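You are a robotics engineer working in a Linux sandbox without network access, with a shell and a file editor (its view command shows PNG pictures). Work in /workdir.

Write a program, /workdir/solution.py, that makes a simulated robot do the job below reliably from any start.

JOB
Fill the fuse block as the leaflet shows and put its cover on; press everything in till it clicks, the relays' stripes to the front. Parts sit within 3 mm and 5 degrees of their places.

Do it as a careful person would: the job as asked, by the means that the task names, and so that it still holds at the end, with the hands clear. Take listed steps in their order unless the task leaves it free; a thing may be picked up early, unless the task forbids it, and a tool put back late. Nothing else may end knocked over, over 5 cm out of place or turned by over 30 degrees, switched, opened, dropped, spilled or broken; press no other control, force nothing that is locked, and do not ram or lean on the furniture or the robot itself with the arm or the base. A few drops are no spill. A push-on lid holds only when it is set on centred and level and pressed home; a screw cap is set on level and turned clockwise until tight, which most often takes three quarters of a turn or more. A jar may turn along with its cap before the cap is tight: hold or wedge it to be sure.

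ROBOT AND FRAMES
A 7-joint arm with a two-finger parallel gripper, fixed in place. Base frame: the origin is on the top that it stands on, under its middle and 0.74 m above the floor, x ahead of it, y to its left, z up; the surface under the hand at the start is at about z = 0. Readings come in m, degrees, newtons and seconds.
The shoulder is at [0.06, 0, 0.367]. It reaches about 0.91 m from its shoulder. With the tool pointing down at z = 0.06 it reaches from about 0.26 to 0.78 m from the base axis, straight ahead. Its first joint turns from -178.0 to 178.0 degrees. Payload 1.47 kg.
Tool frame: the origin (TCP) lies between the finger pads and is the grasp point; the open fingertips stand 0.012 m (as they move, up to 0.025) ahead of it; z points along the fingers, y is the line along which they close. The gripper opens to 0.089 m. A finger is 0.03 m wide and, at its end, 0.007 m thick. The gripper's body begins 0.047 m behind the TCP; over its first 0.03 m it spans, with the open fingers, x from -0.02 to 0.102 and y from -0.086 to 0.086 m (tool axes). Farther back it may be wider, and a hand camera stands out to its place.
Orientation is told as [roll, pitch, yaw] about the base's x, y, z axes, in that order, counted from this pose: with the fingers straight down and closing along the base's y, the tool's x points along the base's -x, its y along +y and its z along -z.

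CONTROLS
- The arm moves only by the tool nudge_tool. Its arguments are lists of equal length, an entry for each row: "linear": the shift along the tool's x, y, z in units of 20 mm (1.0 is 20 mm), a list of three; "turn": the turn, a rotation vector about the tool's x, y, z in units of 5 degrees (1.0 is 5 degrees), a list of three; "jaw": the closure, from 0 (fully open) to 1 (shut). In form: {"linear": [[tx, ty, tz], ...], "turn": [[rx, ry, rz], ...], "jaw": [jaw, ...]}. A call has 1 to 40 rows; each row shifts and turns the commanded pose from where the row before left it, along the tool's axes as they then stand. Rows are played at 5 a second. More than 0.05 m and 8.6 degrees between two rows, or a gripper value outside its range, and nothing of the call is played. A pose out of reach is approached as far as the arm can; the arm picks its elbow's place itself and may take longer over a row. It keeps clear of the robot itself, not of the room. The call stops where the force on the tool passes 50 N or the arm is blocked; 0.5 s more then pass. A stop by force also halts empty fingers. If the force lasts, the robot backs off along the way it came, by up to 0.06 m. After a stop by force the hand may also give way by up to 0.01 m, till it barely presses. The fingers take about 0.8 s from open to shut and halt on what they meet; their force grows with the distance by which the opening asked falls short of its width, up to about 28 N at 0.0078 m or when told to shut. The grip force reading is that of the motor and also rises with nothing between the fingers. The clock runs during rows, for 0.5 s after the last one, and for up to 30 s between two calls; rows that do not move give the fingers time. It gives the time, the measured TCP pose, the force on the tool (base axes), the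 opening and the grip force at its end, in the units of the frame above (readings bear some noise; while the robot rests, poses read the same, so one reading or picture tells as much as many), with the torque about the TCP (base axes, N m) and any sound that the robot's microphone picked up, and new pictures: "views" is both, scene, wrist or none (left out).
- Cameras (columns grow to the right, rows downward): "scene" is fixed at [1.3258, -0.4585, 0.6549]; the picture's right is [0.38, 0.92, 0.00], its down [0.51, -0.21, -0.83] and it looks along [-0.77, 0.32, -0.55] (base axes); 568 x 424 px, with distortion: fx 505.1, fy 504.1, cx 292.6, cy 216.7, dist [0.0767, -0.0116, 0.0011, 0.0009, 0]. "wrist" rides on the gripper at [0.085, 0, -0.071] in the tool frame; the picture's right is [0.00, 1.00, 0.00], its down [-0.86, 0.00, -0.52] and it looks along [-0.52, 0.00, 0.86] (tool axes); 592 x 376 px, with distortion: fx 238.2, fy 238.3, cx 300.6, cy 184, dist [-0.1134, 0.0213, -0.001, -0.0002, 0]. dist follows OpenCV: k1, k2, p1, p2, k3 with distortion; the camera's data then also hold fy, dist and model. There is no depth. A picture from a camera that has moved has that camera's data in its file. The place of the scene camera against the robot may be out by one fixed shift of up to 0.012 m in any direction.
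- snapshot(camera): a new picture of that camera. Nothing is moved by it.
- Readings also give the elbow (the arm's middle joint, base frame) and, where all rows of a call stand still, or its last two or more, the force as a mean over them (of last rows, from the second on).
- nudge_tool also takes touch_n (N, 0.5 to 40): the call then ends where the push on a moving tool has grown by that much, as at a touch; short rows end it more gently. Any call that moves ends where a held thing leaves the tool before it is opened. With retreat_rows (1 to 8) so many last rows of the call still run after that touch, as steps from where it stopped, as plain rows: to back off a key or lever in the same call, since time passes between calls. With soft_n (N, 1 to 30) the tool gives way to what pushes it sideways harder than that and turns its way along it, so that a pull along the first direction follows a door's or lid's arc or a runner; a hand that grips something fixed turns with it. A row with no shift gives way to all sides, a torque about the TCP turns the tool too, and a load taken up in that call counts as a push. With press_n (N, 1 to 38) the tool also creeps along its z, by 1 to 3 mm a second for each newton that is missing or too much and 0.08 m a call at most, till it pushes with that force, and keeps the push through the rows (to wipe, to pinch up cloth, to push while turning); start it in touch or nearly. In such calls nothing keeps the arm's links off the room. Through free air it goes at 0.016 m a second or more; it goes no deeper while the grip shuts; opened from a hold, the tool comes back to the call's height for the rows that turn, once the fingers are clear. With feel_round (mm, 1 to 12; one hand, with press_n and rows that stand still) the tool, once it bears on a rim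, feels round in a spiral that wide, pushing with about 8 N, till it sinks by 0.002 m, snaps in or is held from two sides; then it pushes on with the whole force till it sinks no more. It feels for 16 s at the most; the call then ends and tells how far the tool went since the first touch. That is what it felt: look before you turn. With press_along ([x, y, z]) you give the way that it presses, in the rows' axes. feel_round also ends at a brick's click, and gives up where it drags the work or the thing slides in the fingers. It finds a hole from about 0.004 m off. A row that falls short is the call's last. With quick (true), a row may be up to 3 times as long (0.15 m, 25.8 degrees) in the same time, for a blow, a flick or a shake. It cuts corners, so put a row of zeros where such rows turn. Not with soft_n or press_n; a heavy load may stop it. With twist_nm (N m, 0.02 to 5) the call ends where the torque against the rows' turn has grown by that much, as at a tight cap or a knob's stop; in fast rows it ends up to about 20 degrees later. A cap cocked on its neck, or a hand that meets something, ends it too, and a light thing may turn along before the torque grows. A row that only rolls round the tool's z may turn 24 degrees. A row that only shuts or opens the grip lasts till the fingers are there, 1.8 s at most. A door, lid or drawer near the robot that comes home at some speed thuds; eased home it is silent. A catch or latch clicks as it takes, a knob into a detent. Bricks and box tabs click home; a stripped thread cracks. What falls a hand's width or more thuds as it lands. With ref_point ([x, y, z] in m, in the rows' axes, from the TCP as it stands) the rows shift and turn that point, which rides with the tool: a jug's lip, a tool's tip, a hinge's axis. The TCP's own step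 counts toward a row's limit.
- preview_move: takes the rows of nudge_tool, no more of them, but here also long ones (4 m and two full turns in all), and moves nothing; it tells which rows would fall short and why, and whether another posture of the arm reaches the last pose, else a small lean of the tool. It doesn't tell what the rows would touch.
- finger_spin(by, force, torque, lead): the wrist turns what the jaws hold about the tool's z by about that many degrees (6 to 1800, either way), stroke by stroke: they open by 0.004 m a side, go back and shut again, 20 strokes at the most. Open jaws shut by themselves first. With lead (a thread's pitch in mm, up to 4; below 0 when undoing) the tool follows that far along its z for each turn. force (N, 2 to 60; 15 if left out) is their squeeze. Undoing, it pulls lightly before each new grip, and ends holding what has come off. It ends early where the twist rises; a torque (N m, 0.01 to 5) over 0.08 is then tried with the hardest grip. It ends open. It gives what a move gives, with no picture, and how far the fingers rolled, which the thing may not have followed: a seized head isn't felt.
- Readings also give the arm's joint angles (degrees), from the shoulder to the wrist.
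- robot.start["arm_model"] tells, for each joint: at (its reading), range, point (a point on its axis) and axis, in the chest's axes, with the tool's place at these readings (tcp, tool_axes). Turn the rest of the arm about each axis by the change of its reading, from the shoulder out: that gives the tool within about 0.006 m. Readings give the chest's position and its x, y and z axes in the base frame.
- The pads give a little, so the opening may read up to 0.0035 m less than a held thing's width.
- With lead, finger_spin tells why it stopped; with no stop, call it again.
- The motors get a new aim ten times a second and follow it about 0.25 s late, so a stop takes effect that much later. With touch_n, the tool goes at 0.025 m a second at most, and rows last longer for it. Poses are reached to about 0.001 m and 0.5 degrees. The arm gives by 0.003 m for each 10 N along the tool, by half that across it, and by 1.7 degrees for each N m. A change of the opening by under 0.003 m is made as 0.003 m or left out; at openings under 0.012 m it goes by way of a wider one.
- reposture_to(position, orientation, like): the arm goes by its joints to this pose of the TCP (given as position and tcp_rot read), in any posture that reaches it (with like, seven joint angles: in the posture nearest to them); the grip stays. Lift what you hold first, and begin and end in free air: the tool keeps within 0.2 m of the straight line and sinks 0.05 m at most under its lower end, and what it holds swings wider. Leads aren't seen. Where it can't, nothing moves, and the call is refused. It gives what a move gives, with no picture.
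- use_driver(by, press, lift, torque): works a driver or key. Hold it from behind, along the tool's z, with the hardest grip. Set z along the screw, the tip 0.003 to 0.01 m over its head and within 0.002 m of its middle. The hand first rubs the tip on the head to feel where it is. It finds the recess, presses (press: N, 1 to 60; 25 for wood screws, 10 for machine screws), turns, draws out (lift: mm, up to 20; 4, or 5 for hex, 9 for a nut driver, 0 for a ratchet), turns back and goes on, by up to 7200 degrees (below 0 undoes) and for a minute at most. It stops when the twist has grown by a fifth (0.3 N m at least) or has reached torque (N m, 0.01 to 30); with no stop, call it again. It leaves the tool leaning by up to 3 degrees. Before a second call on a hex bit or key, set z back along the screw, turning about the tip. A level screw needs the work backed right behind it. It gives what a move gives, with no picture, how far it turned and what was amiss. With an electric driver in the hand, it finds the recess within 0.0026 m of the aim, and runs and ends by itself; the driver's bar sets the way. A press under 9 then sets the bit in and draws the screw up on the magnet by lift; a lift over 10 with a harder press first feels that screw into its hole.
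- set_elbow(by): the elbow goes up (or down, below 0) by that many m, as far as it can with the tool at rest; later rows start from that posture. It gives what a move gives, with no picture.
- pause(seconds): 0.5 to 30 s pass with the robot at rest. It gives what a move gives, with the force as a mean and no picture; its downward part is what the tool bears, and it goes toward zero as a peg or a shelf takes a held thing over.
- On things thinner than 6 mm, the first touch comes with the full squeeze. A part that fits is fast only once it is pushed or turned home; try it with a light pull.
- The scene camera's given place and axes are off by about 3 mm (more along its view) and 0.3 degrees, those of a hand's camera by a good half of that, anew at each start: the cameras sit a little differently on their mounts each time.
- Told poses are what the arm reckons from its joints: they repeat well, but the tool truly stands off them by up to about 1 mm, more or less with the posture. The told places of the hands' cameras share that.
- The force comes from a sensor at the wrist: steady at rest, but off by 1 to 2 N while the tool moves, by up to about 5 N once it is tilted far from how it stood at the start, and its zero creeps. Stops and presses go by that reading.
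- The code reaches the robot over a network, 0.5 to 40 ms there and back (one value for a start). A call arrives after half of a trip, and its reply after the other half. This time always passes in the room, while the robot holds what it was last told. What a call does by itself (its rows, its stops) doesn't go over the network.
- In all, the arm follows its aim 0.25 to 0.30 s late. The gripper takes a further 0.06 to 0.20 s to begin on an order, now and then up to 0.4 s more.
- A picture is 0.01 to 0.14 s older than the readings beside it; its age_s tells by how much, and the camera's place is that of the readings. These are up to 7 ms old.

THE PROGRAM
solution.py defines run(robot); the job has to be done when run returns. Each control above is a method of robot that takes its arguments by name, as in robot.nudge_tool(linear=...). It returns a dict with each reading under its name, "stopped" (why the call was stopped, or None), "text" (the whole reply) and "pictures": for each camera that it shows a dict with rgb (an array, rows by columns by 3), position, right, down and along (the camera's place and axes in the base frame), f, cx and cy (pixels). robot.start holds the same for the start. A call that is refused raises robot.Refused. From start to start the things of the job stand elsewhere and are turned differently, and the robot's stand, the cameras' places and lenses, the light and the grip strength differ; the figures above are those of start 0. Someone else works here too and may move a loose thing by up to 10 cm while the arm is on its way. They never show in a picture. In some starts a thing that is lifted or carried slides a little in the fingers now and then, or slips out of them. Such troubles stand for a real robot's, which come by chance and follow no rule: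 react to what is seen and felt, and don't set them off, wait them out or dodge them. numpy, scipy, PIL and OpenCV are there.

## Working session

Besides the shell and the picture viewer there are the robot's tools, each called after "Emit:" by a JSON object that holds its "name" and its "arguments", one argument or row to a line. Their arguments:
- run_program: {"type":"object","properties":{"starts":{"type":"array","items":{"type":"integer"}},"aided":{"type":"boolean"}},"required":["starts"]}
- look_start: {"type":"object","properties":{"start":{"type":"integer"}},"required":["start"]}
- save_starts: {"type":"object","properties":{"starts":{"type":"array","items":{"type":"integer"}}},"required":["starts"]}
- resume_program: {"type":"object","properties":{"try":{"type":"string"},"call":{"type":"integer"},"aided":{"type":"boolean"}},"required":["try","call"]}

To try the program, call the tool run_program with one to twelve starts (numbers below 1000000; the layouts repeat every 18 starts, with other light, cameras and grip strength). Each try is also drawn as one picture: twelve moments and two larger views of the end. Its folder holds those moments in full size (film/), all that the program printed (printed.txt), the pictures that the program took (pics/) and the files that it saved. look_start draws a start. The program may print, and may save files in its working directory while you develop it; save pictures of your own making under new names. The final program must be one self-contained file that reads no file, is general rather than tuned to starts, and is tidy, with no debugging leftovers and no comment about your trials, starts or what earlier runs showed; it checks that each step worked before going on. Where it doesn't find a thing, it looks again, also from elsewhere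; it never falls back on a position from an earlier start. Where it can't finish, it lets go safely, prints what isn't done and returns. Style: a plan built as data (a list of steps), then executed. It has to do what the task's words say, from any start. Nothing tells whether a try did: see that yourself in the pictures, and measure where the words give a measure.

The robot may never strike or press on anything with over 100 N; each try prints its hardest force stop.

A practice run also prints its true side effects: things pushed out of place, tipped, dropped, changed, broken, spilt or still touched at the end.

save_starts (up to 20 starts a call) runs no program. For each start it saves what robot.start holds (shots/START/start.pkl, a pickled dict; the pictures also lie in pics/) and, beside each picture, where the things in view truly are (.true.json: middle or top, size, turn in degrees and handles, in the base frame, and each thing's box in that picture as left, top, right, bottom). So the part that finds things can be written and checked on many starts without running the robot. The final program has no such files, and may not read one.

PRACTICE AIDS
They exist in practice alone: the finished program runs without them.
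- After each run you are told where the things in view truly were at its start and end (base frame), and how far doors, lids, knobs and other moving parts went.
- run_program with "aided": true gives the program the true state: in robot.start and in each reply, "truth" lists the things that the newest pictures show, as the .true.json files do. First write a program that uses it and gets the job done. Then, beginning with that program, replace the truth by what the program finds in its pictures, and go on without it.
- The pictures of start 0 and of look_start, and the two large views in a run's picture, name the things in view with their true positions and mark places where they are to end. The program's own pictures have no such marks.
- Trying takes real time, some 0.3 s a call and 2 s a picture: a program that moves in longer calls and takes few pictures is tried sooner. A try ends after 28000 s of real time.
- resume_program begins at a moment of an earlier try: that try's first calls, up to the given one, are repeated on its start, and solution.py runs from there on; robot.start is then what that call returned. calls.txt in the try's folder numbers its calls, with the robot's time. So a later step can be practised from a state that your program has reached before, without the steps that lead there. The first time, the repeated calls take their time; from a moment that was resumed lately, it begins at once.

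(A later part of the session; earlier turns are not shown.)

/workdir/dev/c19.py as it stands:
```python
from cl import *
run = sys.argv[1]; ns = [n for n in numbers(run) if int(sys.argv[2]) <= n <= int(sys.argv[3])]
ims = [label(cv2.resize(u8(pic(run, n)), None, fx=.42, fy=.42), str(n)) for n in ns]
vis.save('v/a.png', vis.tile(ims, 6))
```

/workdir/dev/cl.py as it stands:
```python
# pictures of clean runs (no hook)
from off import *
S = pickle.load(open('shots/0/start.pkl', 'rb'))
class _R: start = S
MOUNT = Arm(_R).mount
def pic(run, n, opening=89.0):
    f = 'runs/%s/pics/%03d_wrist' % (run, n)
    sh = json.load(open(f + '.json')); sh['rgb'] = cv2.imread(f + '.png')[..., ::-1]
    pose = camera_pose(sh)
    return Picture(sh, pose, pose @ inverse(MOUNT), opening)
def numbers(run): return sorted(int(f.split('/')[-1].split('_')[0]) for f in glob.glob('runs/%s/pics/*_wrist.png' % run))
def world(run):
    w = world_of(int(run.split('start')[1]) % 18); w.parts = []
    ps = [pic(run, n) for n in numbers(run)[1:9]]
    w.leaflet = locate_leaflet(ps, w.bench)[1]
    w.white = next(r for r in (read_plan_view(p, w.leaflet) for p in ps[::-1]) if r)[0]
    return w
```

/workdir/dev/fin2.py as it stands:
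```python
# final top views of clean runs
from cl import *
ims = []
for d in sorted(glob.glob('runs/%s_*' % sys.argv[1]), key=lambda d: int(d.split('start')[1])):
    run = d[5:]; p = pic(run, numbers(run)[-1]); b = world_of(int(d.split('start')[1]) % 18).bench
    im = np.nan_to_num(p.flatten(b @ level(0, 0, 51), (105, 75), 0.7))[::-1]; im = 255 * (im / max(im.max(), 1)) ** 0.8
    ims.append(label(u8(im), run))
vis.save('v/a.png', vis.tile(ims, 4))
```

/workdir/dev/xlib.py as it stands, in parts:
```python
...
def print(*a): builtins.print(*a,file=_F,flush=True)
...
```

```bash
cd /workdir; python dev/fin2.py 046; cmp solution.py good_045.py && cmp solution.py runs/046_start114/solution.py && echo same; cat runs/046_start114/printed.txt; python - <<'E'
import re
L=[l.split() for l in open('runs/046_start114/calls.txt') if l[0].isdigit()]
snaps=[int(l[0]) for l in L if l[3]=='snapshot']
print(snaps)
E
```

```text
same
Trying again: the green fuse did not find its slots.
Trying again: the hand met something on its way down.
Trying again: the red fuse is no longer where it was.
Trying again: the orange fuse is not seated.
Trying again: the hand met something on its way down.
[4, 6, 8, 10, 12, 14, 16, 18, 20, 22, 24, 28, 39, 43, 55, 59, 72, 82, 84, 88, 100, 104, 116, 120, 132, 147, 151, 169, 187, 191, 203, 208, 321, 323, 325, 330, 365, 384, 389, 400, 405, 429, 446, 448, 456, 458, 460, 462, 471, 476, 488, 493, 507, 525, 530, 554, 573, 578, 583, 585, 587, 594, 608, 627, 631, 650, 669, 674, 685, 690, 775, 778, 780, 783, 785, 794, 796, 806, 808, 817, 819, 828, 830, 838, 840, 848, 850, 858, 860, 870, 872, 881, 883, 885, 894, 899, 911, 917, 929, 947, 952, 965, 982, 986, 998, 1017]
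```

View /workdir/runs/046_start114/film.png

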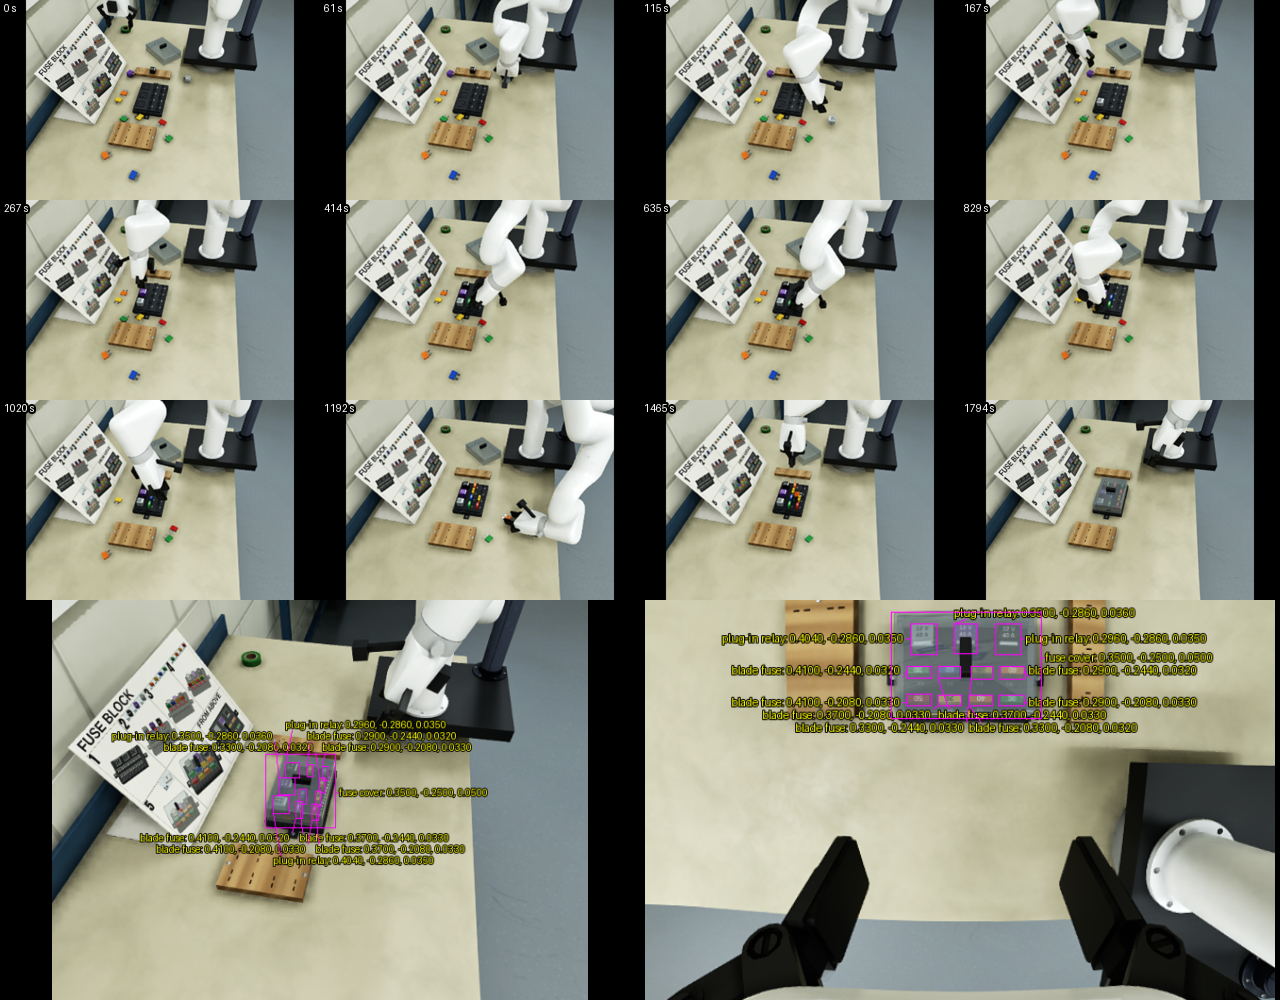

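View /workdir/v/a.png

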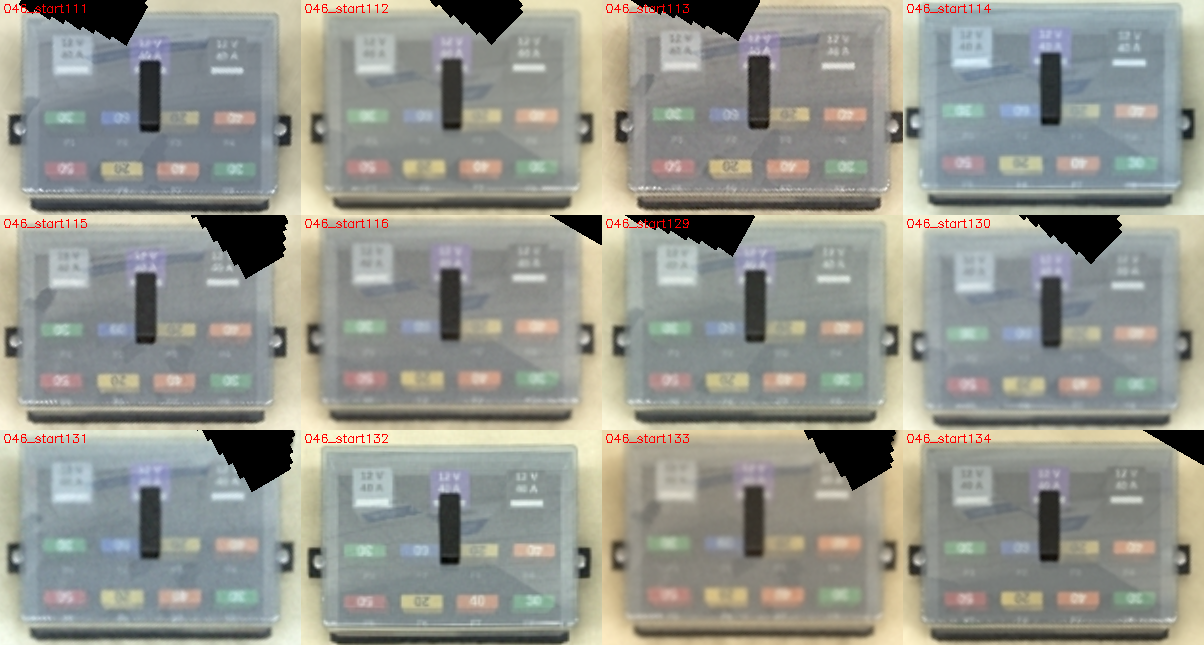

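```bash
cd /workdir && cp v/a.png v/fin046.png && python dev/c19.py 046_start114 685 930 && cp v/a.png v/b.png && cp v/fin046.png v/a.png
```

```text
(no output)
```

View /workdir/v/b.png

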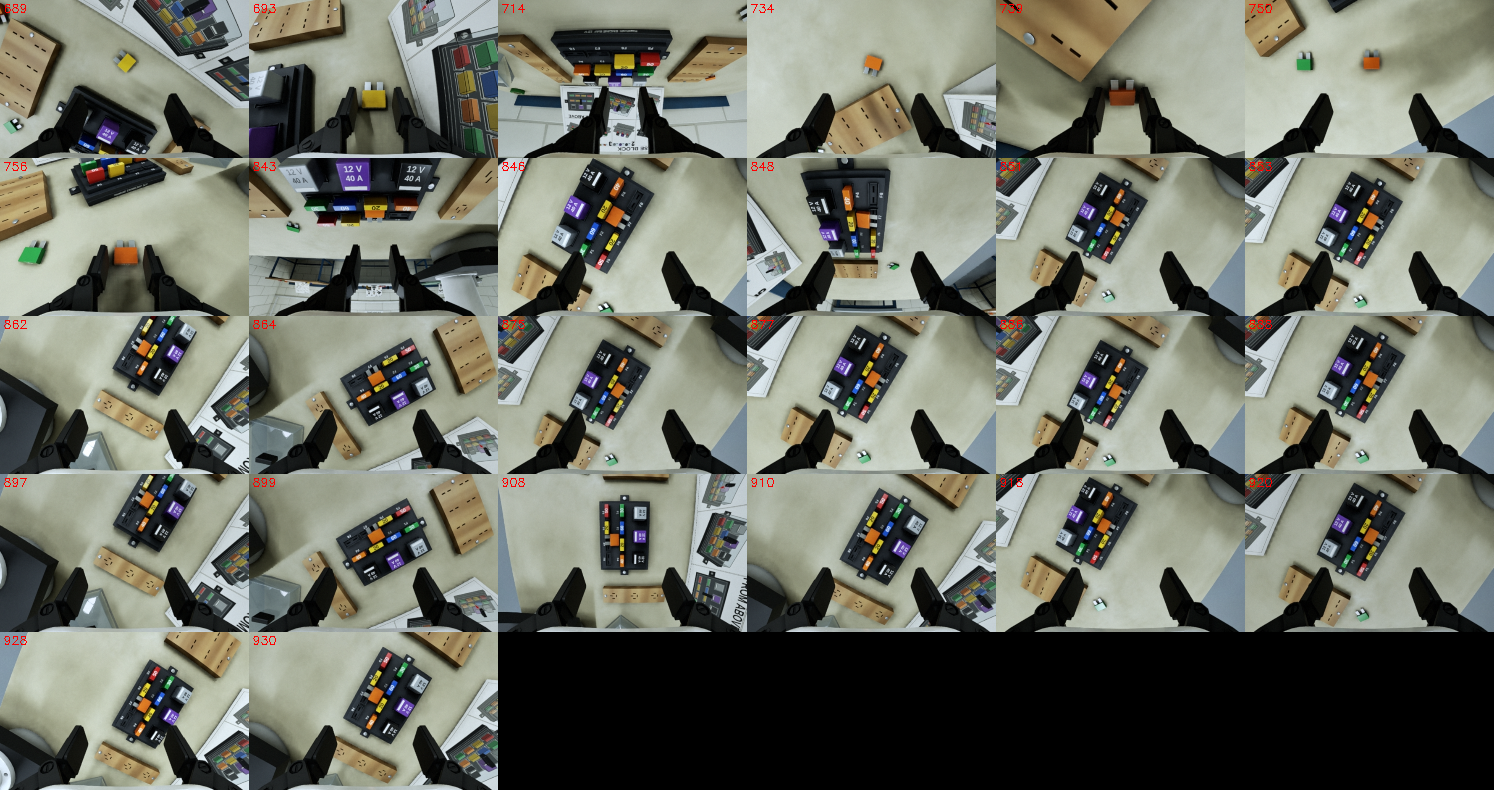

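```bash
cd /workdir && python dev/c19.py 046_start114 928 1100 && cp v/a.png v/b.png; sed -n '775,900p' runs/046_start114/calls.txt | awk '{printf "%s:%s ", $1, substr($4,1,3)}'; grep -n "def stroke" -A48 src/3_planner.py
```

```text
775:sna 776:rep 777:nud 778:sna 779:rep 780:sna 781:nud 782:rep 783:sna 784:rep 785:sna 786:nud 787:rep 788:nud 789:nud 790:nud 791:nud 792:rep 793:nud 794:sna 795:rep 796:sna 797:nud 798:rep 799:nud 800:nud 801:nud 802:nud 803:nud 804:rep 805:nud 806:sna 807:rep 808:sna 809:nud 810:rep 811:nud 812:nud 813:nud 814:nud 815:rep 816:nud 817:sna 818:rep 819:sna 820:nud 821:rep 822:nud 823:nud 824:nud 825:nud 826:rep 827:nud 828:sna 829:rep 830:sna 831:nud 832:rep 833:nud 834:nud 835:nud 836:rep 837:nud 838:sna 839:rep 840:sna 841:nud 842:rep 843:nud 844:nud 845:nud 846:rep 847:nud 848:sna 849:rep 850:sna 851:nud 852:rep 853:nud 854:nud 855:nud 856:rep 857:nud 858:sna 859:rep 860:sna 861:nud 862:rep 863:nud 864:nud 865:nud 866:nud 867:nud 868:rep 869:nud 870:sna 871:rep 872:sna 873:nud 874:rep 875:nud 876:nud 877:nud 878:nud 879:rep 880:nud 881:sna 882:rep 883:sna 884:rep 885:sna 886:nud 887:rep 888:nud 889:nud 890:nud 891:nud 892:rep 893:nud 894:sna 895:nud 896:rep 897:rep 898:nud 899:sna 900:nud 346:    def stroke(self, points, tried):
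347-        """How to push what lies at the points onto open table with the shut fingertips: (reach, shift), or None.
348-
349-        tried: the directions of earlier strokes at this place.
350-        """
351-        bench, middle, hand = self.world.bench, points.mean(0), hand_balls(0)
352-        on_block = middle[2] > DECK_Z
353-        heights = np.arange(34, 57, 2.5) if on_block else (13, 4)[len(tried) % 2] + np.arange(0, 10, 3)
354-        choices = []
355-        for turn in range(0, 360, 90 if on_block else 45):
356-            axes = bench[:3, :3] @ rot(2, turn)
357-            low, high = ((points - middle) @ axes).min(0), ((points - middle) @ axes).max(0)
358-            edge = (BLOCK[0].at(bench).corners() - middle) @ axes[:, 0]
359-            end = edge.max() + 5 if on_block else low[0] + 15
360-            course = points + np.linspace(10, end - low[0] + 20, 12)[:, None, None] * axes[:, 0] - Z * 6
361-            jam = (self.things.gaps(balls_of(course.reshape(-1, 3))).reshape(12, -1) < 0).any(0).mean()
362-            toll = 3 * jam + (end / 150 if on_block else (high[0] - low[0]) / 15)
363-            toll += 1.2 * sum(earlier @ axes[:, 0] > 0.8 * np.linalg.norm(earlier) for earlier in tried)
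364-            stray = Obstacles([slab((low[0], high[0]), (low[1], high[1]), (-20, 12)).at(frame(middle, axes))])
365-            for (twist, lean), back, side, height in itertools.product(
366-                    STROKE_ATTITUDES, (40, 30, 20, 12), np.arange(low[1] - 3, high[1] + 3, 2.5), heights):
367-                start = middle * (1, 1, 0) + axes @ (low[0] - back, side, height)
368-                cost = (toll + (height - heights[0]) / 10 + abs(side) / 15 + abs(lean) / 100 - back / 60
369-                        - 0.2 * (twist % 180 > 0))
370-                way = axes[:, 0] * (end - low[0] + back)
371-                choices.append((cost, start, heading_of(way) + twist, lean, way, stray))
372-        for _, start, heading, lean, way, stray in sorted(choices, key=lambda choice: choice[0]):
373-            pose = tips_on(start, heading, lean)
374-            balls = carry(pose, hand)
375-            shares = np.linspace(0, 1, 2 + int(np.linalg.norm(way) / 6))
376-            if stray.gap(balls) < 2 or any(self.things.gap(balls + (*way * share, 0)) < 1.2 for share in shares):
377-                continue
378-            reach = self.reach(pose, 0, margin=1.2)
379-            if reach and self.can_follow(reach, way):
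380-                return reach, way
381-        return None
382-
383-    def can_follow(self, reach, way):
384-        """Whether the arm can go on from a reach along a way, and draw back there."""
385-        joints = reach.joints
386-        for pose in [moved(reach.pose, way * share) for share in np.linspace(0, 1, 6)] + [moved(reach.hover, way)]:
387-            joints = self.posture(pose, near=joints)
388-            if joints is None or self.things.gap(carry(pose, hand_balls(0))) < 1.2:
389-                return False
390-        return True
391-
392-    def path(self, start, goal, load):
393-        """Joint waypoints from start to goal for the hand and what it holds (load: balls in the tool frame)."""
394-        def state(joints):
```

View /workdir/v/b.png

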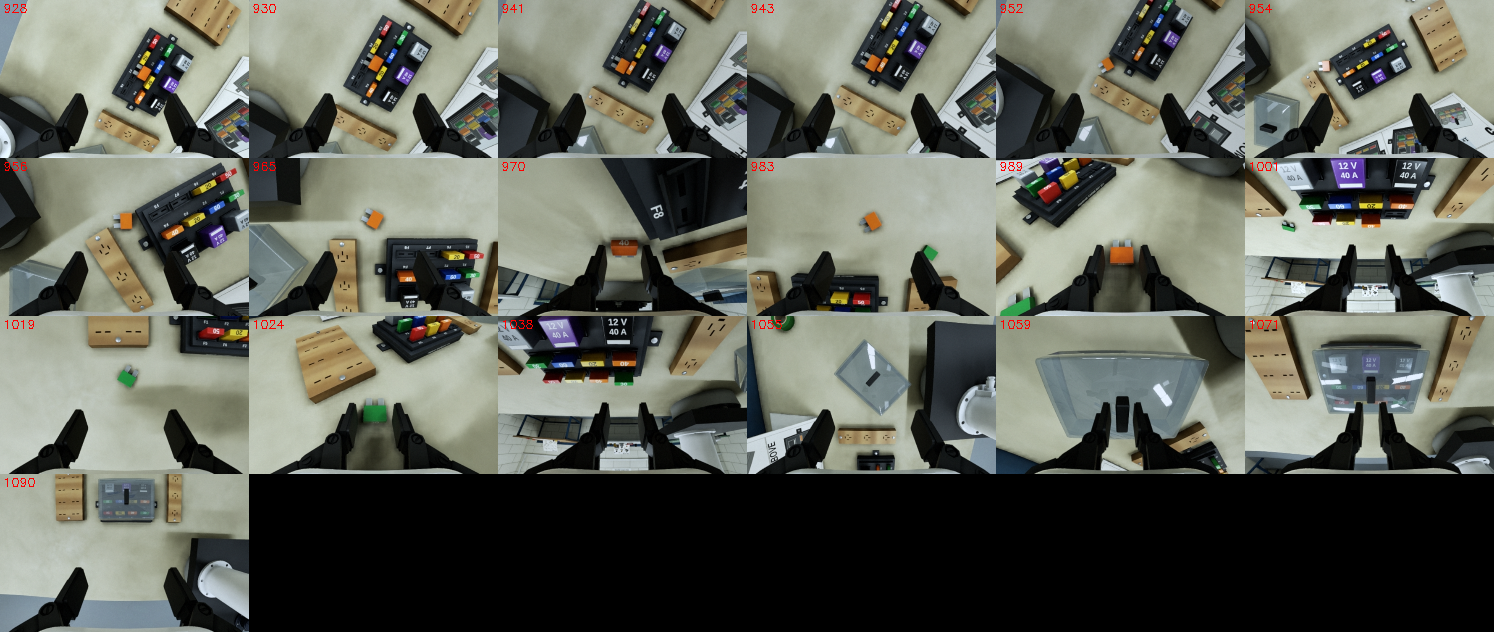

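```bash
cd /workdir && cmp solution.py runs/045_start99/solution.py && cmp solution.py runs/046_start134/solution.py && echo identical; python -m py_compile solution.py && wc -l solution.py; grep -n "#" solution.py; grep -n -i "print(\|open(\|truth\|debug\|trial\|earlier run" solution.py; cat runs/045_*/printed.txt runs/046_*/printed.txt | sed 's/the [a-z]* \(fuse\|relay\|cover\)/X/' | sort | uniq -c
```

```text
identical
2159 solution.py
23:# ---------------------------------------------------------------- geometry
155:# ---------------------------------------------------------------- the things of the job
318:# ---------------------------------------------------------------- the robot's shape and joints
398:# ---------------------------------------------------------------- planning
468:# Grasps with which a part may be stood up or plugged in, and grasps that only serve to move it.
856:# ---------------------------------------------------------------- the robot's controls
945:# ---------------------------------------------------------------- pictures
1069:# ---------------------------------------------------------------- finding the block
1165:# ---------------------------------------------------------------- the leaflet
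1234:# ---------------------------------------------------------------- seeing the parts
1621:# ---------------------------------------------------------------- looking
1802:# ---------------------------------------------------------------- handling
1065:def footprint(box, extra=0.0):
1091:            inner, outer = (stencil([footprint(box, extra)], (310, 310), step, yaw) for extra in (0, 25))
2083:                print(f'Trying again: {trouble}.')
2128:                print(f'Trying again: {trouble}.')
2141:                print(f'Trying again: {trouble}.')
2157:            print(f'Stopped: {trouble}. Not done: {", ".join(name for name, _, _ in plan[done:])}.')
      1 Trying again: X did not find its slots.
      8 Trying again: X is no longer where it was.
      1 Trying again: X is not seated.
      1 Trying again: X slipped out of the fingers.
      4 Trying again: X was not gripped.
      2 Trying again: the arm found no way.
      2 Trying again: the hand met something on its way down.
```

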